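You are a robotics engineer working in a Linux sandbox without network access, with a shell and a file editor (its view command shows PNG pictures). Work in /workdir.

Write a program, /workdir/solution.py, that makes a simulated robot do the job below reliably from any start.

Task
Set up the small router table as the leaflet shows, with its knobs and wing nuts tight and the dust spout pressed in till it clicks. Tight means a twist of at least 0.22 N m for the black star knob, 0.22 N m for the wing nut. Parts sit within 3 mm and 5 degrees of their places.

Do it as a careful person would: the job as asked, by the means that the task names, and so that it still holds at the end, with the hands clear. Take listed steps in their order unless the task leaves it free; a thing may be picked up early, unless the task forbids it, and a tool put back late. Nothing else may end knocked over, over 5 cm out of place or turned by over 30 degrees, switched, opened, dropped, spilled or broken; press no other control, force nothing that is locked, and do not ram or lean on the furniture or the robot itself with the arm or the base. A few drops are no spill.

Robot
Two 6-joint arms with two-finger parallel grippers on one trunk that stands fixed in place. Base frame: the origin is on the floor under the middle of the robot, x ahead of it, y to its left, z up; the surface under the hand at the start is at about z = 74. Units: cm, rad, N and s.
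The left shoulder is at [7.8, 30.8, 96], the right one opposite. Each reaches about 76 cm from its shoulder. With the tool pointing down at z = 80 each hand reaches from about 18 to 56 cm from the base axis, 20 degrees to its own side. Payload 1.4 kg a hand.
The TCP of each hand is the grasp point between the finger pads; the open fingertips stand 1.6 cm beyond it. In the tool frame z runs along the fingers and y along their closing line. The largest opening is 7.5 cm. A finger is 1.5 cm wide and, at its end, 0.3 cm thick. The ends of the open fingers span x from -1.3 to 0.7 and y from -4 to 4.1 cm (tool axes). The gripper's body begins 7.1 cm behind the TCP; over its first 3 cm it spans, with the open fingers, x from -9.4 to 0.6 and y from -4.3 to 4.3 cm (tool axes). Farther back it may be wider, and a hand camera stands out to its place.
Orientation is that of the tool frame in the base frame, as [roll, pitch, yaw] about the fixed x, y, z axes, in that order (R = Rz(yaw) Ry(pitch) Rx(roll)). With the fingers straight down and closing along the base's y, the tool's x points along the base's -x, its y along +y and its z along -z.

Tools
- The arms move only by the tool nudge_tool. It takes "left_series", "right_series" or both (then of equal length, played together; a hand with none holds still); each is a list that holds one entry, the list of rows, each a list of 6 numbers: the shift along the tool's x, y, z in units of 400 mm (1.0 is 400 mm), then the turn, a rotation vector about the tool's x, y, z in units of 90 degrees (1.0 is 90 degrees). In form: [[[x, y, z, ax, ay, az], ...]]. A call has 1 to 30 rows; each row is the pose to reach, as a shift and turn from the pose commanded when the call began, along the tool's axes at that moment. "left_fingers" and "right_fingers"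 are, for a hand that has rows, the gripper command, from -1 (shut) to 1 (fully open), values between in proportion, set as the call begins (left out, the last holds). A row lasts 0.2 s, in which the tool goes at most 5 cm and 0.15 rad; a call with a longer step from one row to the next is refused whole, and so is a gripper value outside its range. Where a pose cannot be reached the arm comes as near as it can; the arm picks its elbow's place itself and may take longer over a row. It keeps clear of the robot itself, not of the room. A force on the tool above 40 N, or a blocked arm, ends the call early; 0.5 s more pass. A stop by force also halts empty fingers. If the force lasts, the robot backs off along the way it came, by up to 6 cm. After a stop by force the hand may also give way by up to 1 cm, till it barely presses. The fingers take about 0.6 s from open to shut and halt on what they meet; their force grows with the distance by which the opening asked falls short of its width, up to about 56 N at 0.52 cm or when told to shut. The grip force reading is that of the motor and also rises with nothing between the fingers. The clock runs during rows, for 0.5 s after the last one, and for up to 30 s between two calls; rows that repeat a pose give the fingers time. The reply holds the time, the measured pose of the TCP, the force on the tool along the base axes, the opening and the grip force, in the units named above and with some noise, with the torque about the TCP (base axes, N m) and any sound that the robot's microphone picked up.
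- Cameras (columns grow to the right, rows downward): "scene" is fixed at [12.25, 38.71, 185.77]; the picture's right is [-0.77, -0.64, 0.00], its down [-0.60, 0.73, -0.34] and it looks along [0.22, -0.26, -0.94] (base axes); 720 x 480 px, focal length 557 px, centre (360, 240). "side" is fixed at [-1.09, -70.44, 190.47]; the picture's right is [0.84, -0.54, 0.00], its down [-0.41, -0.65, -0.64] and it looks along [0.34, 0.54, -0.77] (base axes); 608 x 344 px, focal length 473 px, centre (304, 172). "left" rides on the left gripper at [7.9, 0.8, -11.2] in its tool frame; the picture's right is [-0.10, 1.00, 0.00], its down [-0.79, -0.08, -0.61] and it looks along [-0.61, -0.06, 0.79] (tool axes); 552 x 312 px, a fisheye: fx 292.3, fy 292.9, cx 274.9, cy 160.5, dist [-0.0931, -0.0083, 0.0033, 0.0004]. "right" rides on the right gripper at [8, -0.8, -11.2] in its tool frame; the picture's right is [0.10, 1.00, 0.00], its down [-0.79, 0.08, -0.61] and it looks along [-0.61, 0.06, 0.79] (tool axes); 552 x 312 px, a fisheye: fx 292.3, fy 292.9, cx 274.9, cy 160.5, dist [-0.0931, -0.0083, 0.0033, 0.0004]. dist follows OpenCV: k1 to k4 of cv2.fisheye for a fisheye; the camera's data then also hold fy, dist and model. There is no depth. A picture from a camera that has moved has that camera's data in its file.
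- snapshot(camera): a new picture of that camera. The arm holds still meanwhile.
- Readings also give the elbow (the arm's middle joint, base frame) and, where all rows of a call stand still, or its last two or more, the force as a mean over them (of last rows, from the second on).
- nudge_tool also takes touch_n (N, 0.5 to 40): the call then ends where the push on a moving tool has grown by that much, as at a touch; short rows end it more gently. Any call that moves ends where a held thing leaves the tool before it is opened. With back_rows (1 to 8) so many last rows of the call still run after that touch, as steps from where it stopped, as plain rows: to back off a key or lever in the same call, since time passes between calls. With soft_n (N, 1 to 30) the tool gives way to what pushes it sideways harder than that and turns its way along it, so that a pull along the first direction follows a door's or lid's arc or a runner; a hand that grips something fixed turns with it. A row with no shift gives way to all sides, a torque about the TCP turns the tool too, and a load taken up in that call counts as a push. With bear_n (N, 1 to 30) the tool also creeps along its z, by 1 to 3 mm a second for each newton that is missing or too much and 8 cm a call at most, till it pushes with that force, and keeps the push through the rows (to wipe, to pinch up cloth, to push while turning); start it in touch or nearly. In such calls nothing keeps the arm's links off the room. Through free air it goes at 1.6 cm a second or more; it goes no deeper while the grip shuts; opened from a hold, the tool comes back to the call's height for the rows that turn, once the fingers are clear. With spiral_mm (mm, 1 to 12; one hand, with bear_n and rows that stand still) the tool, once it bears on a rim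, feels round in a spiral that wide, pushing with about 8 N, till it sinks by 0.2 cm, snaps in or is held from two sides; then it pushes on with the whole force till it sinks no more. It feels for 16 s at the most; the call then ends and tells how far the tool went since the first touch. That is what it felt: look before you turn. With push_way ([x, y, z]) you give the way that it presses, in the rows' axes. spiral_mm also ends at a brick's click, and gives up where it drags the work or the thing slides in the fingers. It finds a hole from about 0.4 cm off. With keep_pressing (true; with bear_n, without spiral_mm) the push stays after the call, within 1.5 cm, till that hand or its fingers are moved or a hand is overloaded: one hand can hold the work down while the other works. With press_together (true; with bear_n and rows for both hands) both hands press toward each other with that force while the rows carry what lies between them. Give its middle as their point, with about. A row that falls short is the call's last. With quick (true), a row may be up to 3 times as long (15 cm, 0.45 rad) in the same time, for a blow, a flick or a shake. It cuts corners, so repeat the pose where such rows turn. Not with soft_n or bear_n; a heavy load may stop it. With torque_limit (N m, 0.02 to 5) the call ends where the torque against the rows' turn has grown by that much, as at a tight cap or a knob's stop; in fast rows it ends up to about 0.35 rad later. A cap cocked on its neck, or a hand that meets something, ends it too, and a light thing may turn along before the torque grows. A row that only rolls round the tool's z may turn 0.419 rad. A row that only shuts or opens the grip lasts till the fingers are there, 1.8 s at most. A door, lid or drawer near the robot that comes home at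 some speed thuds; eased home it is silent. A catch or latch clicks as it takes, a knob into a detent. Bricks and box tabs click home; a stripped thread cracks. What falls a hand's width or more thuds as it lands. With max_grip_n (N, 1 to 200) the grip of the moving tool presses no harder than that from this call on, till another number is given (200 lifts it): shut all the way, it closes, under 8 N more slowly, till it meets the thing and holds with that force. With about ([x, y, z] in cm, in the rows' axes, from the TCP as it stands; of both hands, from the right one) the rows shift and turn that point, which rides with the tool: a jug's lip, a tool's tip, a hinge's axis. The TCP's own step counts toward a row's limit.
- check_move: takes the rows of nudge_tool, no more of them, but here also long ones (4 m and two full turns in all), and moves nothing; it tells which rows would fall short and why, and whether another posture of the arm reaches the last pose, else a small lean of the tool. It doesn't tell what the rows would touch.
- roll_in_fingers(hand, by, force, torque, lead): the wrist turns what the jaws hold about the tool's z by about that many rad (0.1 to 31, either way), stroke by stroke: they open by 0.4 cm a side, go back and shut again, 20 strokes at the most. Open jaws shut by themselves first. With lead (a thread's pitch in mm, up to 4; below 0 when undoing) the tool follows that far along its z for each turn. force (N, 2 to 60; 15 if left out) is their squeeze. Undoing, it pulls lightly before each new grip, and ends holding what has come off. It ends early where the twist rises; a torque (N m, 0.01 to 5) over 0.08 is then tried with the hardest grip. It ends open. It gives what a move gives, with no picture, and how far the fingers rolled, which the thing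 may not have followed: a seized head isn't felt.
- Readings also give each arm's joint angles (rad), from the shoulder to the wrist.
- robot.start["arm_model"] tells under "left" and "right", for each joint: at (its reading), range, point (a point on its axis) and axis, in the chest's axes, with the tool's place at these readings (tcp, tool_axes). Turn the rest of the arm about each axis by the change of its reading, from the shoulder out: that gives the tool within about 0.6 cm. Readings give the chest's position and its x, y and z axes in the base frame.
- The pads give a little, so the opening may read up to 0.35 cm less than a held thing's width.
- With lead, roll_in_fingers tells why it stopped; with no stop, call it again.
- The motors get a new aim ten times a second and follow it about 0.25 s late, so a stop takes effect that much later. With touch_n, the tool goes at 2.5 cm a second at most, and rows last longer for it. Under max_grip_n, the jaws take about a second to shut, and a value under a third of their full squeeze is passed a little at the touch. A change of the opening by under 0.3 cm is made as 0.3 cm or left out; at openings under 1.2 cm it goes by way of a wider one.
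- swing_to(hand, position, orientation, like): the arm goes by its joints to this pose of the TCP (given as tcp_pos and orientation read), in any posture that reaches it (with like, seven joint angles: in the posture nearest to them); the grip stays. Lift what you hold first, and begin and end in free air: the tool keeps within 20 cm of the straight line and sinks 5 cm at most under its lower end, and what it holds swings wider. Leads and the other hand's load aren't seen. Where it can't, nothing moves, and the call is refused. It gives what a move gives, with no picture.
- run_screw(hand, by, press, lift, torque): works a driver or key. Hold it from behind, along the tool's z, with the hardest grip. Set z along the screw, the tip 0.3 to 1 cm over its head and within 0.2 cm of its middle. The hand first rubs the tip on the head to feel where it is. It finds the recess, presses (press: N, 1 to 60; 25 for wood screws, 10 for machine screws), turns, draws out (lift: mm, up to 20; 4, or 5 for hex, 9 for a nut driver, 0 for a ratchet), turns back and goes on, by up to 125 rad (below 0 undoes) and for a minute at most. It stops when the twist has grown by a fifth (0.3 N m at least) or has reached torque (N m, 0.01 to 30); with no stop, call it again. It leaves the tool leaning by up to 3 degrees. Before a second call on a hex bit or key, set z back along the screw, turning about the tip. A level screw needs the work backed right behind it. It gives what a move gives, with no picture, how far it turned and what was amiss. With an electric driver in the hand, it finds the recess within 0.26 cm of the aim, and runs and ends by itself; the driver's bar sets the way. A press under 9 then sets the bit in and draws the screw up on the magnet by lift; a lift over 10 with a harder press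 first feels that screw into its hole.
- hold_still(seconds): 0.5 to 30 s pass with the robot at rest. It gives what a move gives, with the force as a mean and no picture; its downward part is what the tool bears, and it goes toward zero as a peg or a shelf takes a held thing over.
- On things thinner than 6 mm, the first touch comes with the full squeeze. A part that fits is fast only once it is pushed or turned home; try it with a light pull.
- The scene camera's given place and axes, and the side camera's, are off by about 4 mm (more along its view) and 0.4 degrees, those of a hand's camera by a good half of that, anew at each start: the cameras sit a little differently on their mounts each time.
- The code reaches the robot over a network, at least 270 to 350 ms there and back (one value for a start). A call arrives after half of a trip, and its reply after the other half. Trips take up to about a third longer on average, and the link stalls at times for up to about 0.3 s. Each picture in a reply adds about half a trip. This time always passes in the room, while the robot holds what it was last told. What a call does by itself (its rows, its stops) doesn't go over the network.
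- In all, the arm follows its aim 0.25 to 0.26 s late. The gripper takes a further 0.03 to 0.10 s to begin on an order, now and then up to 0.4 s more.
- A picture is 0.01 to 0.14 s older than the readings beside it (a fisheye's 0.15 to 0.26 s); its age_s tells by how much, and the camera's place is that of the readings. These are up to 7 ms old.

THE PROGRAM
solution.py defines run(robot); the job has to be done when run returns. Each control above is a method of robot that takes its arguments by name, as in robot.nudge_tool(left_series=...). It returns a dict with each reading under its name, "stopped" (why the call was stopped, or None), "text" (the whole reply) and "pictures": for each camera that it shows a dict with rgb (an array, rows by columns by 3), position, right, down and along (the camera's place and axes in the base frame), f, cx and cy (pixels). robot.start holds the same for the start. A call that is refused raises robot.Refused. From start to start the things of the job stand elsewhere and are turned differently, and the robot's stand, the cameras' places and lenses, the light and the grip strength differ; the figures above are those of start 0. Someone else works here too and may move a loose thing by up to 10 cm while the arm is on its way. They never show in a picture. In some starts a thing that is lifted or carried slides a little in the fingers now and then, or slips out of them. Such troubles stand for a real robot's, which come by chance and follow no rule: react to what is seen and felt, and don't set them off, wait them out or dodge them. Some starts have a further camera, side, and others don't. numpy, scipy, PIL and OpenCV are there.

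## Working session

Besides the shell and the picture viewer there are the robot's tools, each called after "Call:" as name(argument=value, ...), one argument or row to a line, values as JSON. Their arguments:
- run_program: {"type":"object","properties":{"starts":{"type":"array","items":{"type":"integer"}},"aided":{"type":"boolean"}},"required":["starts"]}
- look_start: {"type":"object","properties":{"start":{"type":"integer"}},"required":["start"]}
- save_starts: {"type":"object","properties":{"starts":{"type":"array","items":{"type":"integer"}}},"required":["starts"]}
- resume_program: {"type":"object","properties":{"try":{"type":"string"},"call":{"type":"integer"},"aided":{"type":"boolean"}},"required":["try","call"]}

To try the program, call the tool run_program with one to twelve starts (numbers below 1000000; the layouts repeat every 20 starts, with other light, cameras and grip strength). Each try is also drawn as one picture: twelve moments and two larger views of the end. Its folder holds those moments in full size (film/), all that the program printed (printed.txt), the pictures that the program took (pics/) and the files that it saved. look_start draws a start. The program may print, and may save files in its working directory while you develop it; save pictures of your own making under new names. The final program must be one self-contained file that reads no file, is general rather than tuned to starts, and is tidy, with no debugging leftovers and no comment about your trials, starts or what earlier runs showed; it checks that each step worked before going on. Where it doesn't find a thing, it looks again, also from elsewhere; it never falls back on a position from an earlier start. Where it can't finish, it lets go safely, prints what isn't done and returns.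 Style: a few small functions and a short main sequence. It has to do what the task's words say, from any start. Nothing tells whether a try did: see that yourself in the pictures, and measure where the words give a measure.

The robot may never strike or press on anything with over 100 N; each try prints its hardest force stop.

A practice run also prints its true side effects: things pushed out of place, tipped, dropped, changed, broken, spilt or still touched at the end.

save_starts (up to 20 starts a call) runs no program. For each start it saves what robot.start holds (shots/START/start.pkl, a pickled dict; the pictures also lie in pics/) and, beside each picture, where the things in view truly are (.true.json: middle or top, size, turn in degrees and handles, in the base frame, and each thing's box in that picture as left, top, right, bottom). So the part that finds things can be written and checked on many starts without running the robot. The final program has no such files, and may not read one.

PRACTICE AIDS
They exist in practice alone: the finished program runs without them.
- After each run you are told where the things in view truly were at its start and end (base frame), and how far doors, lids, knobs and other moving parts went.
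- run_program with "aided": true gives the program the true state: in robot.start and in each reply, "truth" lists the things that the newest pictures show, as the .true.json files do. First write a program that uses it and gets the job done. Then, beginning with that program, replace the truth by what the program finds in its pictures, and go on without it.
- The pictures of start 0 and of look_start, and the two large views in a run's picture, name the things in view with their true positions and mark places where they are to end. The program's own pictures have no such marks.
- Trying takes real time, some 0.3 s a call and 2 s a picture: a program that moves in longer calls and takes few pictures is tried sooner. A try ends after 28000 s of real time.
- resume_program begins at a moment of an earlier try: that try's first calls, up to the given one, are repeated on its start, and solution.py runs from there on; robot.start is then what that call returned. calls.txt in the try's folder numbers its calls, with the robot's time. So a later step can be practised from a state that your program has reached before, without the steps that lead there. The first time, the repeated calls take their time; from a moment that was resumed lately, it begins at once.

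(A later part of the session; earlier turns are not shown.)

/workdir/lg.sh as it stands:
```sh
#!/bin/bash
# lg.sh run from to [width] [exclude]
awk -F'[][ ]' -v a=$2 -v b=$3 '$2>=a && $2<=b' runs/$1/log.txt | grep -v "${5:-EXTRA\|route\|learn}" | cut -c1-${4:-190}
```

Call:
run_program(
  starts=[99,82,114,108,103,111,116,110,107,112,115,119],
  aided=true,
)

```text
start 99: the program ran to its end; ended at 2982 s after 1098 calls; force stops 0; side effects: none; picture: runs/040_start99/film.png
truly, at the start (base frame, cm): small router table middle [49.7, 26.0, 79.6], turned -93.0 degrees; router fence middle [65.2, 56.0, 76.4], turned 177.0 degrees; orange bit guard middle [65.8, -2.4, 75.3], turned -162.0 degrees; red stop block middle [54.8, -21.7, 75.8], turned 53.0 degrees; wooden riser middle [33.0, 33.5, 74.6], turned 104.0 degrees; yellow featherboard middle [40.2, 59.5, 74.6], turned -109.0 degrees; thick white washer middle [73.8, -9.8, 74.4], turned 7.0 degrees; thick white washer middle [32.4, -23.8, 74.4], turned 42.0 degrees; black dust spout middle [50.2, 71.4, 75.9], turned -153.0 degrees; black star knob middle [40.5, -2.0, 75.3], turned 1.0 degrees; wing nut middle [35.5, 4.2, 74.7], turned 157.0 degrees; black star knob middle [49.3, -11.0, 75.3], turned 176.0 degrees; wing nut middle [66.2, -9.5, 74.7], turned -168.0 degrees
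truly, at the end (base frame, cm): small router table middle [48.3, 28.1, 79.6], turned -68.0 degrees; router fence middle [53.3, 30.1, 84.6], turned -68.0 degrees; orange bit guard middle [48.4, 28.1, 87.6], turned -68.0 degrees; red stop block middle [40.6, 38.4, 82.8], turned -68.0 degrees; wooden riser middle [41.3, 25.3, 82.8], turned 112.0 degrees; yellow featherboard middle [42.4, 25.7, 84.0], turned -68.0 degrees; black dust spout middle [53.2, 30.1, 87.2], turned -34.0 degrees; black star knob middle [59.1, 20.6, 85.5], turned -77.0 degrees; wing nut middle [42.6, 22.0, 85.7], turned 105.0 degrees; black star knob middle [50.8, 41.0, 85.5], turned -135.0 degrees; wing nut middle [40.0, 28.4, 85.7], turned 114.0 degrees

start 82: the program ran to its end; ended at 2255 s after 825 calls; force stops 0; side effects: none; picture: runs/040_start82/film.png
truly, at the start (base frame, cm): small router table middle [35.3, 16.8, 79.6], turned -92.0 degrees; router fence middle [37.6, 41.8, 76.4], turned 1.0 degrees; orange bit guard middle [53.3, -17.9, 76.1], turned -151.0 degrees; red stop block middle [29.1, -7.8, 75.8], turned -37.0 degrees; wooden riser middle [37.3, 71.4, 74.6], turned -172.0 degrees; yellow featherboard middle [48.4, 62.1, 74.6], turned -158.0 degrees; thick white washer middle [51.4, 10.4, 74.4], turned -52.0 degrees; thick white washer middle [22.3, -4.4, 74.4], turned -9.0 degrees; black dust spout middle [61.8, 56.2, 75.9], turned 148.0 degrees; black star knob middle [37.0, -11.2, 75.3], turned -117.0 degrees; wing nut middle [51.4, -29.5, 74.7], turned -52.0 degrees; black star knob middle [32.1, -19.6, 75.3], turned 45.0 degrees; wing nut middle [25.6, -18.3, 74.7], turned 177.0 degrees
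truly, at the end (base frame, cm): small router table middle [43.6, 17.5, 79.6], turned -90.0 degrees; router fence middle [48.9, 17.6, 84.6], turned -90.0 degrees; orange bit guard middle [53.3, -17.9, 76.1], turned -151.0 degrees; red stop block middle [48.0, 46.0, 75.8], turned 0.0 degrees; wooden riser middle [37.3, 71.4, 74.6], turned -172.0 degrees; yellow featherboard middle [48.4, 62.1, 74.6], turned -158.0 degrees; thick white washer middle [50.8, 6.5, 83.8], turned -70.0 degrees; black dust spout middle [48.8, 17.6, 87.2], turned -144.0 degrees; black star knob middle [50.8, 6.5, 85.5], turned -56.0 degrees; wing nut middle [51.4, -29.5, 74.7], turned -52.0 degrees; black star knob middle [50.8, 28.5, 85.5], turned -116.0 degrees; wing nut middle [25.6, -18.3, 74.7], turned 177.0 degrees; router table leaflet middle [64.3, 17.0, 96.3], turned -90.0 degrees

start 114: the program ran to its end; ended at 2299 s after 887 calls; force stops 0; side effects: none; picture: runs/040_start114/film.png
truly, at the start (base frame, cm): small router table middle [48.9, 28.3, 79.6], turned -82.0 degrees; router fence middle [48.9, 53.5, 76.4], turned -6.0 degrees; orange bit guard middle [69.4, -4.6, 75.3], turned -147.0 degrees; red stop block middle [42.5, -4.7, 75.8], turned 66.0 degrees; wooden riser middle [38.7, 78.6, 74.6], turned -146.0 degrees; yellow featherboard middle [52.0, 68.8, 74.6], turned 29.0 degrees; thick white washer middle [49.9, -16.7, 74.4], turned -61.0 degrees; thick white washer middle [45.1, -17.6, 74.4], turned -155.0 degrees; black dust spout middle [72.3, 58.6, 75.9], turned -11.0 degrees; black star knob middle [35.5, -8.6, 75.3], turned 145.0 degrees; wing nut middle [53.1, -11.0, 74.7], turned -103.0 degrees; black star knob middle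 [48.7, 2.7, 75.3], turned -102.0 degrees; wing nut middle [71.2, -14.0, 74.7], turned -46.0 degrees
truly, at the end (base frame, cm): small router table middle [44.9, 30.1, 79.6], turned -91.0 degrees; router fence middle [50.2, 30.0, 84.6], turned -91.0 degrees; orange bit guard middle [44.9, 30.1, 87.6], turned -91.0 degrees; red stop block middle [41.9, 42.6, 82.8], turned 89.0 degrees; wooden riser middle [37.3, 30.3, 82.8], turned -91.0 degrees; yellow featherboard middle [38.5, 30.2, 84.0], turned -91.0 degrees; black dust spout middle [50.1, 30.0, 87.2], turned -137.0 degrees; black star knob middle [51.9, 18.9, 85.5], turned -160.0 degrees; wing nut middle [37.2, 26.7, 85.7], turned -82.0 degrees; black star knob middle [52.3, 40.9, 85.5], turned -100.0 degrees; wing nut middle [37.4, 33.7, 85.7], turned 99.0 degrees

start 108: the program ran to its end; ended at 2864 s after 1111 calls; force stops 0; side effects: none; picture: runs/040_start108/film.png
truly, at the start (base frame, cm): small router table middle [46.4, 17.2, 79.6], turned -91.0 degrees; router fence middle [50.3, 42.9, 76.4], turned 10.0 degrees; orange bit guard middle [42.3, -25.7, 75.3], turned -104.0 degrees; red stop block middle [49.8, -9.9, 75.8], turned 164.0 degrees; wooden riser middle [48.9, 68.6, 74.6], turned -89.0 degrees; yellow featherboard middle [76.0, 48.4, 74.6], turned -101.0 degrees; thick white washer middle [70.4, -24.5, 74.4], turned -54.0 degrees; thick white washer middle [71.1, -8.0, 74.4], turned -54.0 degrees; black dust spout middle [38.0, 56.2, 75.9], turned -57.0 degrees; black star knob middle [49.4, -3.0, 75.3], turned 179.0 degrees; wing nut middle [52.8, -22.4, 74.7], turned 178.0 degrees; black star knob middle [42.4, -7.3, 75.3], turned -129.0 degrees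; wing nut middle [40.4, -14.3, 74.7], turned 137.0 degrees
truly, at the end (base frame, cm): small router table middle [42.8, 21.2, 79.6], turned -98.0 degrees; router fence middle [48.1, 20.4, 84.6], turned -98.0 degrees; orange bit guard middle [42.8, 21.1, 87.6], turned -97.0 degrees; red stop block middle [41.2, 34.0, 82.8], turned 83.0 degrees; wooden riser middle [35.2, 22.2, 82.8], turned -97.0 degrees; yellow featherboard middle [36.4, 22.1, 84.0], turned -98.0 degrees; black dust spout middle [48.0, 20.5, 87.2], turned 157.0 degrees; black star knob middle [51.4, 31.1, 85.5], turned 74.0 degrees; wing nut middle [35.7, 25.6, 85.7], turned 84.0 degrees; black star knob middle [48.5, 9.3, 85.5], turned -163.0 degrees; wing nut middle [34.8, 18.7, 85.7], turned 76.0 degrees

start 103: the program ran to its end; ended at 2617 s after 1020 calls; force stops 0; side effects: none; picture: runs/040_start103/film.png
truly, at the start (base frame, cm): small router table middle [48.6, 16.2, 79.6], turned -87.0 degrees; router fence middle [48.8, 40.9, 76.4], turned 2.0 degrees; orange bit guard middle [48.4, -14.7, 75.3], turned 61.0 degrees; red stop block middle [60.9, -26.9, 75.8], turned 64.0 degrees; wooden riser middle [38.2, 69.0, 74.6], turned 130.0 degrees; yellow featherboard middle [57.3, 54.0, 74.6], turned -85.0 degrees; thick white washer middle [40.6, -16.1, 74.4], turned -98.0 degrees; thick white washer middle [35.6, -6.0, 74.4], turned 91.0 degrees; black dust spout middle [39.8, 50.4, 75.9], turned -20.0 degrees; black star knob middle [45.0, -6.4, 75.3], turned -84.0 degrees; wing nut middle [32.8, -0.5, 74.7], turned 109.0 degrees; black star knob middle [45.8, -26.5, 75.3], turned -122.0 degrees; wing nut middle [37.3, -26.1, 74.7], turned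 -76.0 degrees
truly, at the end (base frame, cm): small router table middle [39.9, 26.9, 79.6], turned -103.0 degrees; router fence middle [45.0, 25.7, 84.6], turned -103.0 degrees; orange bit guard middle [39.9, 26.9, 87.6], turned -103.0 degrees; red stop block middle [39.7, 39.8, 82.8], turned 77.0 degrees; wooden riser middle [32.5, 28.7, 82.8], turned -103.0 degrees; yellow featherboard middle [33.6, 28.4, 84.0], turned -103.0 degrees; thick white washer middle [49.4, 35.9, 83.8], turned -110.0 degrees; thick white washer middle [44.3, 14.5, 83.8], turned 38.0 degrees; black dust spout middle [44.9, 25.7, 87.2], turned 155.0 degrees; black star knob middle [44.4, 14.5, 85.5], turned -112.0 degrees; wing nut middle [31.7, 25.2, 85.7], turned 88.0 degrees; black star knob middle [49.4, 35.9, 85.5], turned 56.0 degrees; wing nut middle [33.3, 32.0, 85.7], turned 79.0 degrees

start 111: the program ran to its end; ended at 2858 s after 1070 calls; force stops 0; side effects: none; picture: runs/040_start111/film.png
truly, at the start (base frame, cm): small router table middle [44.8, 32.2, 79.6], turned -84.0 degrees; router fence middle [50.1, 58.3, 76.4], turned 7.0 degrees; orange bit guard middle [44.7, -3.2, 75.3], turned 122.0 degrees; red stop block middle [63.1, 9.5, 75.8], turned -171.0 degrees; wooden riser middle [36.2, 74.3, 74.6], turned 59.0 degrees; yellow featherboard middle [48.7, 77.5, 74.6], turned -56.0 degrees; thick white washer middle [44.6, -6.3, 74.4], turned -24.0 degrees; thick white washer middle [33.8, 8.5, 74.4], turned -107.0 degrees; black dust spout middle [72.3, 65.1, 75.9], turned -51.0 degrees; black star knob middle [47.3, 8.3, 75.3], turned 99.0 degrees; wing nut middle [35.1, -4.0, 74.7], turned -42.0 degrees; black star knob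 middle [49.3, -12.9, 75.3], turned 91.0 degrees; wing nut middle [35.4, -14.9, 74.7], turned -23.0 degrees
truly, at the end (base frame, cm): small router table middle [44.6, 32.1, 79.6], turned -84.0 degrees; router fence middle [49.9, 32.7, 84.6], turned -83.0 degrees; orange bit guard middle [44.6, 32.1, 87.6], turned -84.0 degrees; red stop block middle [40.0, 44.2, 82.8], turned -84.0 degrees; wooden riser middle [37.0, 31.3, 82.8], turned 97.0 degrees; yellow featherboard middle [38.3, 31.5, 84.0], turned -83.0 degrees; black dust spout middle [49.8, 32.7, 87.2], turned -140.0 degrees; black star knob middle [53.0, 22.0, 85.5], turned 28.0 degrees; wing nut middle [37.4, 27.8, 85.7], turned -74.0 degrees; black star knob middle [50.6, 43.9, 85.5], turned 147.0 degrees; wing nut middle [36.7, 34.8, 85.7], turned 107.0 degrees

start 116: the program ran to its end; ended at 3323 s after 1179 calls; force stops 0; side effects: none; picture: runs/040_start116/film.png
truly, at the start (base frame, cm): small router table middle [45.5, 22.3, 79.6], turned -91.0 degrees; router fence middle [44.5, 47.4, 76.4], turned 0.0 degrees; orange bit guard middle [28.2, 8.6, 75.3], turned -76.0 degrees; red stop block middle [60.9, -4.3, 75.8], turned -17.0 degrees; wooden riser middle [52.2, 67.7, 74.6], turned -102.0 degrees; yellow featherboard middle [34.6, 70.1, 74.6], turned 59.0 degrees; thick white washer middle [37.4, -5.7, 74.4], turned 82.0 degrees; thick white washer middle [28.2, -20.4, 74.4], turned -176.0 degrees; black dust spout middle [55.7, 57.3, 75.9], turned 82.0 degrees; black star knob middle [39.1, 1.2, 75.3], turned -70.0 degrees; wing nut middle [31.5, -3.7, 74.7], turned -86.0 degrees; black star knob middle [49.6, -23.1, 75.3], turned -179.0 degrees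; wing nut middle [71.4, -13.0, 74.7], turned 136.0 degrees
truly, at the end (base frame, cm): small router table middle [43.5, 25.6, 79.6], turned -92.0 degrees; router fence middle [48.8, 25.4, 84.6], turned -92.0 degrees; orange bit guard middle [36.2, 4.4, 75.0], turned -99.0 degrees; red stop block middle [60.9, -4.3, 75.8], turned -17.0 degrees; wooden riser middle [35.9, 25.9, 82.8], turned 88.0 degrees; yellow featherboard middle [37.1, 25.8, 84.0], turned -91.0 degrees; black dust spout middle [48.7, 25.4, 87.2], turned -62.0 degrees; black star knob middle [50.4, 14.5, 85.5], turned -100.0 degrees; wing nut middle [35.8, 22.4, 85.7], turned 91.0 degrees; black star knob middle [51.0, 36.4, 85.5], turned -100.0 degrees; wing nut middle [36.0, 29.4, 85.7], turned 95.0 degrees; router table leaflet middle [69.3, 22.0, 96.3], turned -90.0 degrees

start 110: the program ran to its end; ended at 2402 s after 918 calls; force stops 0; side effects: none; picture: runs/040_start110/film.png
truly, at the start (base frame, cm): small router table middle [49.6, 27.5, 79.6], turned -84.0 degrees; router fence middle [48.6, 51.9, 76.4], turned 0.0 degrees; orange bit guard middle [47.8, -4.5, 75.3], turned 51.0 degrees; red stop block middle [37.8, -21.4, 75.8], turned -126.0 degrees; wooden riser middle [39.0, 63.0, 74.6], turned -153.0 degrees; yellow featherboard middle [63.0, 77.8, 74.6], turned -156.0 degrees; thick white washer middle [43.9, 6.7, 74.4], turned 166.0 degrees; thick white washer middle [35.8, -9.7, 74.4], turned 137.0 degrees; black dust spout middle [73.1, 59.5, 75.9], turned 25.0 degrees; black star knob middle [46.1, -15.5, 75.3], turned 97.0 degrees; wing nut middle [53.1, -19.3, 74.7], turned -28.0 degrees; black star knob middle [32.4, 6.7, 75.3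], turned -100.0 degrees; wing nut middle [67.4, -6.6, 74.7], turned 159.0 degrees
truly, at the end (base frame, cm): small router table middle [44.9, 26.7, 79.6], turned -97.0 degrees; router fence middle [50.2, 26.0, 84.6], turned -97.0 degrees; orange bit guard middle [45.0, 26.6, 87.6], turned -97.0 degrees; red stop block middle [43.2, 39.4, 82.8], turned 83.0 degrees; wooden riser middle [37.3, 27.6, 82.8], turned 83.0 degrees; yellow featherboard middle [38.5, 27.4, 84.0], turned -97.0 degrees; thick white washer middle [50.7, 14.8, 83.8], turned 98.0 degrees; thick white washer middle [53.4, 36.7, 83.8], turned -96.0 degrees; black dust spout middle [50.1, 26.0, 87.2], turned -98.0 degrees; black star knob middle [53.4, 36.7, 85.5], turned -46.0 degrees; wing nut middle [37.0, 24.1, 85.7], turned 93.0 degrees; black star knob middle [50.8, 14.9, 85.5], turned -106.0 degrees; wing nut middle [37.8, 31.0, 85.7], turned -96.0 degrees

start 107: the program ran to its end; ended at 2209 s after 866 calls; force stops 0; side effects: none; picture: runs/040_start107/film.png
truly, at the start (base frame, cm): small router table middle [49.9, 24.0, 79.6], turned -87.0 degrees; router fence middle [49.1, 47.1, 76.4], turned -1.0 degrees; orange bit guard middle [39.8, -21.1, 75.3], turned -126.0 degrees; red stop block middle [63.9, -21.1, 75.8], turned -20.0 degrees; wooden riser middle [41.0, 68.2, 74.6], turned 80.0 degrees; yellow featherboard middle [52.6, 62.7, 74.6], turned -110.0 degrees; thick white washer middle [50.7, -8.2, 74.4], turned -106.0 degrees; thick white washer middle [34.2, 5.9, 74.4], turned 132.0 degrees; black dust spout middle [62.7, 60.5, 75.9], turned 179.0 degrees; black star knob middle [44.5, -5.6, 75.3], turned -49.0 degrees; wing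 nut middle [36.1, -3.7, 74.7], turned 97.0 degrees; black star knob middle [47.9, 3.0, 75.3], turned 65.0 degrees; wing nut middle [44.6, -13.5, 74.7], turned -75.0 degrees
truly, at the end (base frame, cm): small router table middle [44.1, 28.0, 79.6], turned -90.0 degrees; router fence middle [49.4, 27.9, 84.6], turned -90.0 degrees; orange bit guard middle [44.1, 27.9, 87.6], turned -90.0 degrees; red stop block middle [40.8, 40.4, 82.8], turned 90.0 degrees; wooden riser middle [36.4, 27.8, 82.8], turned -90.0 degrees; yellow featherboard middle [37.6, 27.9, 84.0], turned -90.0 degrees; thick white washer middle [51.2, 39.0, 83.8], turned -57.0 degrees; thick white washer middle [51.4, 17.1, 83.8], turned 119.0 degrees; black dust spout middle [49.3, 27.9, 87.2], turned 105.0 degrees; black star knob middle [51.2, 39.0, 85.5], turned 23.0 degrees; wing nut middle [36.5, 24.4, 85.7], turned 100.0 degrees; black star knob middle [51.4, 17.0, 85.5], turned 141.0 degrees; wing nut middle [36.5, 31.4, 85.7], turned 100.0 degrees

start 112: the program ran to its end; ended at 2584 s after 995 calls; force stops 0; side effects: none; picture: runs/040_start112/film.png
truly, at the start (base frame, cm): small router table middle [42.3, 28.5, 79.6], turned -83.0 degrees; router fence middle [42.1, 57.0, 76.4], turned -7.0 degrees; orange bit guard middle [43.3, -8.2, 75.3], turned -101.0 degrees; red stop block middle [55.1, -12.3, 75.8], turned -21.0 degrees; wooden riser middle [31.3, 75.6, 74.6], turned 70.0 degrees; yellow featherboard middle [40.5, 74.5, 74.6], turned -89.0 degrees; thick white washer middle [37.8, -5.6, 74.4], turned -158.0 degrees; thick white washer middle [35.6, -13.1, 74.4], turned -17.0 degrees; black dust spout middle [51.3, 72.4, 75.9],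 turned 110.0 degrees; black star knob middle [41.7, 1.3, 75.3], turned -58.0 degrees; wing nut middle [33.4, 3.5, 74.7], turned -104.0 degrees; black star knob middle [27.7, -7.2, 75.3], turned 116.0 degrees; wing nut middle [69.6, 3.4, 74.7], turned 116.0 degrees
truly, at the end (base frame, cm): small router table middle [42.2, 28.4, 79.6], turned -83.0 degrees; router fence middle [47.6, 29.0, 84.6], turned -83.0 degrees; orange bit guard middle [42.3, 28.4, 87.6], turned -83.0 degrees; red stop block middle [37.6, 40.4, 82.8], turned -83.0 degrees; wooden riser middle [34.7, 27.5, 82.8], turned -83.0 degrees; yellow featherboard middle [35.9, 27.6, 84.0], turned -83.0 degrees; thick white washer middle [50.7, 18.3, 83.8], turned 179.0 degrees; thick white washer middle [48.0, 40.3, 83.8], turned -19.0 degrees; black dust spout middle [47.5, 29.0, 87.2], turned -171.0 degrees; black star knob middle [48.1, 40.2, 85.5], turned -88.0 degrees; wing nut middle [35.1, 24.1, 85.7], turned 107.0 degrees; black star knob middle [50.7, 18.4, 85.5], turned 148.0 degrees; wing nut middle [34.3, 31.0, 85.7], turned 106.0 degrees

start 115: the program ran to its end; ended at 2557 s after 1034 calls; force stops 0; side effects: none; picture: runs/040_start115/film.png
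truly, at the start (base frame, cm): small router table middle [44.7, 17.5, 79.6], turned -87.0 degrees; router fence middle [43.0, 53.1, 76.4], turned 87.0 degrees; orange bit guard middle [36.4, -8.5, 75.3], turned 84.0 degrees; red stop block middle [63.6, -11.2, 75.8], turned -61.0 degrees; wooden riser middle [31.8, 43.3, 74.6], turned 110.0 degrees; yellow featherboard middle [58.9, 66.6, 74.6], turned -29.0 degrees; thick white washer middle [61.0, -17.5, 74.4], turned -35.0 degrees; thick white washer middle [29.4, -5.9, 74.4], turned -77.0 degrees; black dust spout middle [67.3, 46.4, 75.9], turned 67.0 degrees; black star knob middle [41.6, -18.7, 75.3], turned 76.0 degrees; wing nut middle [41.1, -4.2, 74.7], turned -21.0 degrees; black star knob middle [52.4, -27.9, 75.3], turned 98.0 degrees; wing nut middle [42.8, -11.6, 74.7], turned -110.0 degrees
truly, at the end (base frame, cm): small router table middle [40.4, 19.4, 79.6], turned -88.0 degrees; router fence middle [45.7, 19.6, 84.6], turned -88.0 degrees; orange bit guard middle [40.4, 19.4, 87.6], turned -88.0 degrees; red stop block middle [36.7, 31.8, 82.8], turned 92.0 degrees; wooden riser middle [32.8, 19.1, 82.8], turned -88.0 degrees; yellow featherboard middle [34.0, 19.1, 84.0], turned -88.0 degrees; thick white washer middle [47.2, 30.7, 83.8], turned 56.0 degrees; thick white washer middle [48.0, 8.8, 83.8], turned 35.0 degrees; black dust spout middle [45.6, 19.6, 87.2], turned 98.0 degrees; black star knob middle [48.0, 8.7, 85.5], turned -36.0 degrees; wing nut middle [33.0, 15.6, 85.7], turned -80.0 degrees; black star knob middle [47.2, 30.7, 85.5], turned 84.0 degrees; wing nut middle [32.7, 22.6, 85.7], turned -80.0 degrees

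start 119: the program ran to its end; ended at 2655 s after 1017 calls; force stops 0; side effects: none; picture: runs/040_start119/film.png
truly, at the start (base frame, cm): small router table middle [49.7, 26.0, 79.6], turned -93.0 degrees; router fence middle [65.2, 56.0, 76.4], turned 177.0 degrees; orange bit guard middle [65.8, -2.4, 75.3], turned -162.0 degrees; red stop block middle [54.8, -21.7, 75.8], turned 53.0 degrees; wooden riser middle [33.0, 33.5, 74.6], turned 104.0 degrees; yellow featherboard middle [40.2, 59.5, 74.6], turned -109.0 degrees; thick white washer middle [73.8, -9.8, 74.4], turned 7.0 degrees; thick white washer middle [32.4, -23.8, 74.4], turned 42.0 degrees; black dust spout middle [50.2, 71.4, 75.9], turned -153.0 degrees; black star knob middle [40.5, -2.0, 75.3], turned 1.0 degrees; wing nut middle [35.5, 4.2, 74.7], turned 157.0 degrees; black star knob middle [49.3, -11.0, 75.3], turned 176.0 degrees; wing nut middle [66.2, -9.5, 74.7], turned -168.0 degrees
truly, at the end (base frame, cm): small router table middle [41.7, 29.9, 79.6], turned -123.0 degrees; router fence middle [46.2, 26.9, 84.6], turned -123.0 degrees; orange bit guard middle [41.7, 29.8, 87.6], turned -123.0 degrees; red stop block middle [45.9, 42.1, 82.8], turned -123.0 degrees; wooden riser middle [35.4, 34.0, 82.8], turned 57.0 degrees; yellow featherboard middle [36.4, 33.5, 84.0], turned -123.0 degrees; thick white washer middle [53.7, 35.1, 83.8], turned -3.0 degrees; thick white washer middle [41.7, 16.7, 83.8], turned -125.0 degrees; black dust spout middle [46.1, 27.0, 87.2], turned -140.0 degrees; black star knob middle [41.7, 16.7, 85.5], turned 171.0 degrees; wing nut middle [33.5, 31.2, 85.7], turned 66.0 degrees; black star knob middle [53.8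, 35.1, 85.5], turned 173.0 degrees; wing nut middle [37.3, 37.0, 85.7], turned 57.0 degrees
```

```bash
cd /workdir; for d in runs/040*; do echo == $d; grep -h "TROUBLE\|HALT\|END\|INJECT\|GAVE\|on top" $d/log.txt|cut -c1-160; done
```

```text
== runs/040_start103
[193 490] TROUBLE the left hand does not get where it should
[1020 2617] END real 2568 cpu 132
== runs/040_start107
[866 2209] END real 2242 cpu 90
== runs/040_start108
[528 1364] TROUBLE the left arm was stopped
[546 1409] TROUBLE the left arm was stopped
[847 2201] TROUBLE the right hand does not get where it should
[1111 2864] END real 2823 cpu 161
== runs/040_start110
[918 2402] END real 2300 cpu 125
== runs/040_start111
[998 2694] TROUBLE the block is not where it was
[1014 2736] TROUBLE the block is not where it was
[1070 2858] END real 2701 cpu 220
== runs/040_start112
[995 2584] END real 2569 cpu 135
== runs/040_start114
[555 1393] TROUBLE the right arm was stopped
[887 2299] END real 2307 cpu 120
== runs/040_start115
[1034 2557] END real 2509 cpu 112
== runs/040_start116
[45 135] TROUBLE the left arm was stopped
[615 1512] TROUBLE the right arm was stopped
[900 2294] TROUBLE the left arm was stopped
[924 2369] TROUBLE the fingers missed the guard
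[945 2445] TROUBLE the guard is not where it was
[972 2534] TROUBLE the fingers missed the guard
[995 2606] TROUBLE the fingers missed the guard
[1179 3323] TROUBLE the fingers missed the guard
[1179 3323] HALT troubles
[1179 3323] END real 2991 cpu 208
== runs/040_start119
[109 283] TROUBLE the left arm was stopped
[113 289] TROUBLE the left arm was stopped
[1017 2655] END real 2510 cpu 129
== runs/040_start82
[232 588] TROUBLE the washer is lost from sight
[684 1752]    on top riser [41.51 -5.58 83.18] 0.25 [0.41 0.45] [  42.11 -769.8    85.81] tilt 13.0/0 yaw 87.3/-172.0
[778 2093] TROUBLE the left arm was stopped
[789 2126] TROUBLE the table is not where it was
[798 2160] TROUBLE the table is not where it was
[807 2193] TROUBLE the table is not where it was
[816 2223] TROUBLE the table is not where it was
[825 2255] TROUBLE the table is not where it was
[825 2255] HALT troubles
[825 2255] END real 2132 cpu 283
== runs/040_start99
[64 188] TROUBLE the left arm was stopped
[69 198]    on top fence [52.3  29.91 85.03] 0.76 [0.83 0.89] [ 2.    3.14 -9.67] tilt 19.2/19 yaw -98.1/-98.0
[548 1490] TROUBLE the left arm was stopped
[565 1542] TROUBLE the left arm was stopped
[582 1591] TROUBLE the left arm was stopped
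[598 1635] TROUBLE the left arm was stopped
[1098 2981] END real 2854 cpu 157
```

```bash
cd /workdir; ./lg.sh 040_start82 625 800 190 'follow\|learn\|route\|noted [a-qs-z]\|noted rack' | head -100
```

```text
[625 1600] part spout share 0.7 moved [ 0.18 -1.37  0.12  0.03 -0.01 -0.27] truth [ 4.56 -2.28  0.4 ] tilt 94.5/94 yaw -66.9/38.0
[627 1605] grip spout 3.26 F [-1.5, 0.7, 1.4] M [0.07, 0.06, -0.01] w 3.26 lag [ -8.  20.  13. -15.  13. -14.]
[629 1607] held spout share 0.63 moved [-0.01  0.14  0.32  0.04 -0.49 -0.05] truth [ 5.02 -1.59  0.82] tilt 93.8/94 yaw -63.1/36.0 w 3.26
[632 1618] held spout share 0.56 moved [-0.25 -0.    0.29 -0.06 -0.22  0.07] truth [ 4.65 -0.82  2.37] tilt 0.1/1 yaw 0.1/-165.0 w 3.26
[636 1627] examine spout [41.13 38.66 76.6 ]
[639 1637] plan spout [41.15 38.5 ] 240 cost 1.5 left first 0.0 to goal 0.0 lean 11.0 10.0
[642 1651] part spout share 0.64 moved [ 1.06  0.93  0.08  0.18  0.27 -0.09] truth [ 5.71 -1.15 -0.  ] tilt 0.2/0 yaw 9.8/-165.0
[644 1653] part spout share 0.63 moved [ 0.22 -0.37  0.01  0.04  0.06 -0.19] truth [ 5.96 -1.53  0.  ] tilt 0.1/0 yaw 9.6/-165.0
[646 1658] grip spout 3.34 F [-1.0, 0.9, 3.1] M [-0.06, 0.03, -0.06] w 3.34 lag [ -9.  22.  11. -12. -12. -12.]
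[648 1660] held spout share 0.61 moved [ 0.57  0.2  -0.13  0.01  1.08 -0.02] truth [ 6.44 -0.64 -0.26] tilt 1.2/0 yaw 10.1/-164.0 w 3.34
[648 1660] STATE held
[651 1669] table left share 0.83 sd [0.3  0.33 0.56 3.85 3.87 2.77]
[651 1669] held spout share 0.53 moved [ 0.04 -0.03  0.04 -0.02  0.13  0.01] truth [ 6.81 -1.84 -0.35] tilt 0.1/1 yaw 27.9/-146.0 w 3.34
[653 1671] table left share 0.84 sd [0.29 0.35 0.55 3.84 3.68 2.78]
[653 1671] held spout share 0.5 moved [-0.1   0.06 -0.11  0.01 -0.23  0.  ] truth [ 7.87 -1.55  0.06] tilt 0.6/1 yaw 27.8/-146.0 w 3.34
[657 1677] peck spout 0 [ 0.08  0.93  7.04 -0.39  1.96  3.02] F [-0.5, 0.1, 1.6] M [0.0, 0.09, 0.04] w 3.34 lag [ -1.  23.  22. -25. -15.  15.] TRUE [ 0.53 -0.2   8.  ] tilt 1 yaw -174.0 aim
[662 1686] press 10 [-0.16 -0.38  0.02 -0.62 -2.48 -1.5 ] F [1.1, -1.6, 7.0] M [0.02, -0.01, -0.01] w 3.34 lag [ 2. 37. 29. 10.  1.  0.] None
[663 1688] press 18 [-0.66 -0.04 -2.47  2.79 10.6  -2.32] F [-2.6, 0.2, 15.9] M [-0.01, -0.09, -0.03] w 3.34 lag [ 9. 92. 42. 31. -2. -1.] None
[664 1689] EXTRA {'heard': 'snap'}
[664 1689] press 22 [-0.3  -0.27 -2.77 -5.59 -1.81 -2.19] F [2.9, -3.1, 17.4] M [0.37, 0.02, -0.07] w 3.34 lag [  0.  58.  75.  15. -18. -16.] snap
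[668 1695] DONE spout TRUE [ 0.53 -0.2   0.  ] tilt 0 yaw -174.0
[668 1695] STATE 6
[668 1695] examine riser [37.79 71.37 74.6 ]
[673 1712] table seen scene 0.93 [-0.05  0.11  0.11 -0.    0.    0.  ]
[674 1712] table seen side 0.94 [-0.04  0.13 -0.01 -0.    0.    0.  ]
[674 1712]    noted riser [ 47.24 -14.75  74.59] 0.27 [0.53 0.31] [  99.42 -861.55   -0.06] tilt 0.0/0 yaw 89.7/-172.0
[674 1712] examine riser [ 47.24 -14.75  74.59]
[682 1749] table left share 0.82 sd [0.3  0.36 0.67 4.85 5.26 2.86]
[684 1752] table left share 0.89 sd [0.4  0.37 0.58 3.94 4.83 2.71]
[684 1752]    on top riser [41.51 -5.58 83.18] 0.25 [0.41 0.45] [  42.11 -769.8    85.81] tilt 13.0/0 yaw 87.3/-172.0
[684 1752] sweep [ 28. -27.  75.] ['riser', 'guard']
[688 1769] sweep [ 41. -27.  75.] ['riser', 'guard']
[690 1778] sweep [ 54. -27.  75.] ['riser', 'guard']
[692 1783] sweep [ 67. -27.  75.] ['riser']
[694 1789] sweep [ 28. -14.  75.] ['riser']
[696 1796] sweep [ 41. -14.  75.] ['riser']
[698 1802] sweep [ 54. -14.  75.] ['riser']
[700 1808] sweep [ 67. -14.  75.] ['riser']
[702 1813] sweep [28. -1. 75.] ['riser']
[705 1824] sweep [41. -1. 75.] ['riser']
[707 1831]    noted riser [46.61 -6.56 74.59] 0.38 [0.5  0.65] [  93.12 -779.57   -0.12] tilt 0.1/0 yaw 179.1/-172.0
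[707 1831] examine riser [46.61 -6.56 74.59]
[710 1842] sweep [54. -1. 75.] ['riser']
[713 1855] sweep [67. -1. 75.] ['riser']
[715 1860] sweep [28. 12. 75.] ['riser']
[720 1881] sweep [41. 12. 75.] ['riser']
[722 1886] sweep [54. 12. 75.] ['riser']
[724 1890] sweep [67. 12. 75.] ['riser']
[726 1897] sweep [28. 25. 75.] ['riser']
[728 1920] sweep [41. 25. 75.] ['riser']
[730 1926] sweep [54. 25. 75.] ['riser']
[732 1934] sweep [67. 25. 75.] ['riser']
[734 1940] sweep [28. 38. 75.] ['riser']
[736 1975] sweep [41. 38. 75.] ['riser']
[738 1981] sweep [54. 38. 75.] ['riser']
[740 1986] sweep [67. 38. 75.] ['riser']
[742 1990] sweep [28. 51. 75.] ['riser']
[744 1997] sweep [41. 51. 75.] ['riser']
[746 2002] sweep [54. 51. 75.] ['riser']
[748 2006] sweep [67. 51. 75.] ['riser']
[750 2010] sweep [28. 64. 75.] ['riser']
[752 2018] sweep [41. 64. 75.] ['riser']
[754 2026] sweep [54. 64. 75.] ['riser']
[756 2030] sweep [67. 64. 75.] ['riser']
[758 2034] haul [-3.5  -7.68  1.4 ] [ 9.   15.59  0.  ] cost 19.2 far [0. 0. 0. 0. 0. 0.] yaw -26.0 edge 1.8 []
[761 2043] table left share 0.87 sd [0.45 0.34 0.46 3.46 4.83 3.46]
[763 2048] stud 0.5
[764 2055] hauled [-22.06 -17.31  -1.33 -87.11  83.14  -7.24] F [-9.6, -10.6, 1.9] M [0.05, 0.18, 0.09] w 0.5 lag [  38.   11.  -47. -170. -169.   31.]
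[765 2058] hauled [-12.05   1.08  -0.77 -12.47  41.88  -2.11] F [-9.7, -8.4, -2.5] M [-0.77, -0.44, 0.01] w 0.53 lag [  35.  -34.  -56. -210. -219.   16.]
[770 2067] table left share 0.83 sd [0.35 0.28 0.49 3.71 5.68 2.81]
[770 2067] haul [ 3.5  -7.68  1.4 ] [11.82 -2.08  0.  ] cost 7.4 far [0. 0. 0. 0. 0. 0.] yaw 2.0 edge 8.6 []
[772 2074] table left share 0.84 sd [0.4  0.47 0.47 4.25 4.08 2.69]
[774 2079] stud 0.5
[775 2084] hauled [-92.37  -9.6    1.99 -61.79 359.77 -48.93] F [-26.7, -2.0, 1.8] M [-0.18, -0.38, 0.05] w 0.82 lag [  34.   10. -110. -415. -149.  -64.]
[776 2089] hauled [ -35.57  -54.05    5.03 -216.51  125.98  -68.3 ] F [-25.7, -7.2, 1.7] M [-0.27, -0.2, -0.04] w 0.53 lag [  72.    8.  -93. -381. -273.  -85.]
[777 2092] EXTRA {'stopped': 'stopped in row 12 (left hand): the arm was blocked; the commanded pose is now the measured one', 'stopped in row 12 (left hand)': 'the arm was blocked; the comm
[777 2092] STOP {'stopped': 'stopped in row 12 (left hand): the arm was blocked; the commanded pose is now the measured one', 'stopped in row 12 (left hand)': 'the arm was blocked; the comma
[778 2093] TROUBLE the left arm was stopped
[785 2108] table seen scene 0.15 [ 0.06 -0.13 -0.01  0.    0.    0.  ]
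[785 2108]    noted riser [37.79 71.37 74.6 ] 0.73 [0.81 0.87] [ 4.88 -0.33  0.04] tilt 0.1/0 yaw 8.6/-172.0
[786 2108] table seen side 0.23 [ 0.1  -0.72 -0.07  0.    0.   -0.03]
[786 2108] haul [ 3.5  -7.68  1.4 ] [-0. -8.  0.] cost 4.0 far [0. 0. 0. 0. 0. 0.] yaw 12.0 edge 1.4 []
[789 2126] table left share 0.09 sd [ 1.79  1.02  1.57  8.51  8.76 12.88]
[789 2126] TROUBLE the table is not where it was
[794 2138] table seen scene 0.15 [ 0.03 -0.18 -0.01 -0.   -0.    0.  ]
[794 2138]    noted riser [37.79 71.37 74.6 ] 0.74 [0.82 0.87] [ 4.85 -0.34  0.05] tilt 0.1/0 yaw 8.6/-172.0
[795 2138] table seen side 0.23 [ 0.08 -0.77 -0.07  0.    0.   -0.03]
[795 2138] haul [ 3.5  -7.68  1.4 ] [-0. -8.  0.] cost 4.0 far [0. 0. 0. 0. 0. 0.] yaw 12.0 edge 1.4 []
[798 2160] table left share 0.02 sd [ 1.72  1.59  2.48 10.   10.03 23.71]
[798 2160] TROUBLE the table is not where it was
```

```bash
cd /workdir; ./lg.sh 040_start116 875 1010 190 'follow\|learn\|route\|noted [a-fh-z]' | head -90
```

```text
[875 2242] screw 1.39 0.3 [ 2.19 -0.81  1.04 -3.16 -8.87  9.07] F [2.0, -0.7, 3.7] M [0.04, -0.08, 0.13] w 1.32 lag [-8. -0. 17. 33. 16. 24.]
[876 2243] screw 1.69 0.26 [ 2.18 -1.43  1.02 -7.6  -5.14  8.48] F [-2.9, -1.1, 0.1] M [0.1, -0.18, 0.12] w 1.32 lag [ -9.  20. -22.  29.  11.  23.]
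[877 2245] screw 1.99 0.21 [  1.24  -1.56   0.88 -11.35  -1.26  24.67] F [-1.5, -0.2, -3.5] M [0.04, -0.1, 0.2] w 1.32 lag [-11.  -3. -23.  29.   8.  37.]
[878 2247] screw 2.29 0.17 [  1.08  -2.15   1.1  -12.98  -1.4   26.15] F [-2.7, -0.8, 0.2] M [0.07, -0.11, 0.24] w 1.32 lag [-10.  21. -23.  29.   6.  40.]
[883 2259] screw -0.55 0.13 [ 0.56  0.88  1.11  4.41 -2.78 46.45] F [2.9, 0.4, 1.9] M [0.11, 0.03, 0.44] w 1.35 lag [ -9. -24.  17. -32.  24.  60.]
[887 2264] DONE nut TRUE [0.53 0.34 0.  ] tilt 0 yaw 18.2
[887 2264] STATE 10
[887 2264] examine guard [27.17  7.49 75.3 ]
[890 2274]    noted guard [26.96  7.61 75.22] 0.76 [0.89 0.8 ] [-12.38  -9.95  -0.8 ] tilt 19.6/21 yaw -76.2/-76.0
[890 2274] plan guard [26.96  7.61] 226 cost 4.5 left first 2.5 to goal 0.5 lean 20.0 5.0
[892 2282] part guard share 0.91 moved [ 0.64 -0.67  0.08  0.1   0.04 -0.24] truth [-11.73 -10.62  -0.72] tilt 19.6/21 yaw -76.4/-76.0
[894 2284] part guard share 0.85 moved [ 0.53  0.88  0.42 -0.04  0.72  0.37] truth [-10.97  -9.75  -0.18] tilt 20.5/21 yaw -76.1/-76.0
[896 2288] grip guard 1.29 F [-1.1, 3.3, 1.2] M [0.04, 0.02, 0.05] w 1.29 lag [  6.  21. -18. -23.   1.  13.]
[898 2290] held guard share 0.83 moved [ 1.22  0.25 -0.18  0.29  0.83 -0.08] truth [-10.86 -10.57   0.85] tilt 21.3/21 yaw -75.7/-75.0 w 1.29
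[898 2290] STATE held
[899 2293] EXTRA {'stopped': 'stopped in row 7 (left hand): the held thing left the tool; the commanded pose is now the measured one', 'stopped in row 7 (left hand)': 'the held thing left th
[899 2293] STOP {'stopped': 'stopped in row 7 (left hand): the held thing left the tool; the commanded pose is now the measured one', 'stopped in row 7 (left hand)': 'the held thing left the
[900 2294] TROUBLE the left arm was stopped
[906 2309] table seen scene 0.95 [-0.02 -0.05  0.01  0.    0.   -0.  ]
[906 2309]    noted guard [38.98 -2.97 75.81] 0.59 [0.67 0.84] [ -9.18 -14.67   0.12] tilt 0.4/180 yaw 113.4/-66.0
[907 2309] table seen side 0.9 [ 0.01 -0.12  0.05 -0.    0.    0.  ]
[909 2318] table left share 0.78 sd [0.33 0.34 0.7  4.22 5.4  2.72]
[909 2318] left on guard 0.42 [-0.99 -0.01  1.1  -0.03 -0.49 -0.05] TRUE [ -35.5  -271.02 -118.  ] tilt 180 yaw 26.0
[909 2318] examine guard [38.98 -2.97 75.81]
[913 2336]    noted guard [38.76 -2.47 75.7 ] 0.64 [0.75 0.78] [-11.37  -9.69  -1.01] tilt 15.1/180 yaw 113.3/-66.0
[913 2336] plan guard [38.76 -2.47] 226 cost 2.6 left first 0.6 to goal 0.5 lean 17.0 5.0
[918 2359] part guard share 0.69 moved [ 1.87 -3.57 -1.03  0.72  1.77  0.22] truth [ -8.96 -13.5   -1.92] tilt 13.6/180 yaw 113.5/-66.0
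[920 2361] part guard share 0.69 moved [ 1.78  0.82 -0.2  -0.7  -0.23  0.1 ] truth [ -7.27 -12.5   -2.13] tilt 13.6/180 yaw 113.6/-66.0
[922 2365] grip guard 0.45 F [-0.8, -0.1, 6.9] M [0.0, 0.0, 0.07] w 0.45 lag [  6.  51.  10. -15.  19.   9.]
[924 2369] TROUBLE the fingers missed the guard
[929 2382] table seen scene 0.95 [-0.02  0.12  0.01  0.    0.    0.  ]
[929 2382]    noted guard [40.53 -2.66 75.8 ] 0.47 [0.66 0.6 ] [ -8.65 -14.59   0.04] tilt 0.1/180 yaw 103.5/-76.0
[930 2382] table seen side 0.9 [ 0.    0.04  0.06 -0.    0.    0.  ]
[933 2396] table left share 0.9 sd [0.2  0.38 0.64 3.39 3.1  2.92]
[933 2396] left on guard 0.32 [-0.29  0.   11.56 -0.04 -0.31 -0.03] TRUE [ -20.5  -268.02 -118.  ] tilt 180 yaw 16.0
[933 2396] examine guard [40.53 -2.66 75.8 ]
[938 2419]    noted guard [40.28 -2.28 75.77] 0.66 [0.76 0.8 ] [-11.22 -10.79  -0.33] tilt 12.9/180 yaw 103.8/-76.0
[938 2419] plan guard [40.28 -2.28] 226 cost 3.6 left first 1.4 to goal 0.7 lean 21.0 15.0
[943 2443] part guard share 0.51 moved [ 0.33  2.95 -0.79 -0.22  0.25 -0.18] truth [-10.82  -7.76  -1.1 ] tilt 12.6/180 yaw 103.6/-76.0
[945 2445] part guard share 0.33 moved [-0.    1.84  0.34  0.02 -0.26  1.63] truth [-10.9   -6.06  -0.77] tilt 12.9/180 yaw 105.2/-76.0
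[945 2445] TROUBLE the guard is not where it was
[952 2462] table seen scene 0.95 [-0.05  0.06  0.02  0.    0.    0.  ]
[952 2462]    noted guard [40.54 -2.67 75.8 ] 0.48 [0.66 0.62] [ -8.65 -14.67   0.04] tilt 0.1/180 yaw 103.8/-76.0
[953 2462] table seen side 0.9 [-0.02 -0.02  0.05 -0.    0.    0.01]
[956 2476] table left share 0.85 sd [0.2  0.38 0.63 3.22 3.11 2.85]
[956 2476] left on guard 0.31 [-0.35 -0.04  7.64 -0.02 -0.36  0.01] TRUE [ -20.5  -268.02 -118.  ] tilt 180 yaw 16.0
[956 2476] examine guard [40.54 -2.67 75.8 ]
[961 2499]    noted guard [40.34 -2.28 75.73] 0.64 [0.74 0.8 ] [-10.57 -10.84  -0.68] tilt 13.1/180 yaw 103.9/-76.0
[961 2499] plan guard [40.34 -2.28] 226 cost 4.5 left first 2.3 to goal 0.7 lean 13.0 0.0
[966 2523] part guard share 0.75 moved [ 0.33 -1.65 -0.77 -0.2   0.64 -0.17] truth [-10.04 -12.41  -1.41] tilt 12.4/180 yaw 103.7/-76.0
[968 2525] part guard share 0.79 moved [ 2.45  0.32 -0.5  -1.05 -0.95 -0.02] truth [ -7.88 -11.8   -1.94] tilt 13.2/180 yaw 103.7/-76.0
[970 2530] grip guard 0.45 F [0.0, -0.3, 5.4] M [0.04, 0.07, -0.01] w 0.45 lag [  6.  33.  32. -32.   7.   8.]
[972 2534] TROUBLE the fingers missed the guard
[977 2548] table seen scene 0.95 [-0.06  0.08  0.02  0.    0.    0.  ]
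[977 2548]    noted guard [42.3  -2.5  75.81] 0.48 [0.65 0.62] [ -7.96 -13.97   0.06] tilt 0.1/180 yaw 97.2/-83.0
[978 2548] table seen side 0.9 [-0.03  0.    0.05 -0.    0.    0.01]
[981 2561] table left share 0.86 sd [0.19 0.39 0.63 3.32 3.09 2.87]
[981 2561] left on guard 0.29 [-0.28  0.01  4.31  0.   -0.17  0.03] TRUE [  -3.5  -267.02 -118.  ] tilt 180 yaw 9.0
[981 2561] examine guard [42.3  -2.5  75.81]
[986 2584]    noted guard [42.1  -2.12 75.77] 0.65 [0.74 0.82] [-10.01 -10.21  -0.32] tilt 13.5/180 yaw 96.9/-83.0
[986 2584] plan guard [42.1  -2.12] 226 cost 5.1 right first 0.2 to [33.75  3.1 ] 0.5 lean 17.0 23.0
[989 2595] part guard share 0.56 moved [ 0.23  2.09 -0.45 -0.02  0.36  0.15] truth [-9.67 -8.13 -0.74] tilt 13.2/180 yaw 97.1/-83.0
[991 2598] part guard share 0.49 moved [ 0.37 -0.08 -0.23 -0.02  0.24 -0.28] truth [-9.3  -8.14 -0.96] tilt 12.9/180 yaw 96.8/-83.0
[993 2602] grip guard 0.0 F [-0.6, -0.9, 1.3] M [-0.06, -0.07, 0.03] w 0.0 lag [  6.  25.   8.  11. -18.  15.]
[995 2606] TROUBLE the fingers missed the guard
[1000 2619] table seen scene 0.94 [-0.09  0.07  0.01  0.    0.    0.  ]
[1000 2619]    noted guard [45.25 -0.32 75.04] 0.6 [0.73 0.75] [-10.46 -11.19   0.38] tilt 140.8/141 yaw -81.4/-82.0
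[1001 2619] table seen side 0.9 [-0.06 -0.01  0.06 -0.    0.    0.  ]
[1004 2634] table left share 0.87 sd [0.2  0.37 0.64 3.28 3.18 2.84]
[1004 2634] left on guard 0.34 [-0.37  0.07 11.63 -0.09 -0.47 -0.01] TRUE [  28.5  -248.02 -126.  ] tilt 141 yaw 10.0
[1004 2634] examine guard [45.25 -0.32 75.04]
[1006 2640]    noted guard [45.13 -0.39 75.07] 0.67 [0.91 0.63] [-11.65 -11.94   0.7 ] tilt 141.0/141 yaw -82.4/-82.0
[1006 2640] plan guard NONE [45.13 -0.39 75.07] take [inf inf] goal 0.4939241182495687 226
[1006 2640] plan guard NONE [45.13 -0.39 75.07] take [inf inf] goal 0.4939241182495687 226
[1006 2640] plan guard NONE [45.13 -0.39 75.07] take [inf inf] goal 2.392562749910231e-05 226
[1006 2640] drag guard left [-2.22  3.33  0.  ] hold None cost 5.2 0.3 [] lean 17.0
[1006 2640] drag guard right [-5.88 -1.17  0.  ] hold None cost 5.3 0.2 [] lean 21.0
```

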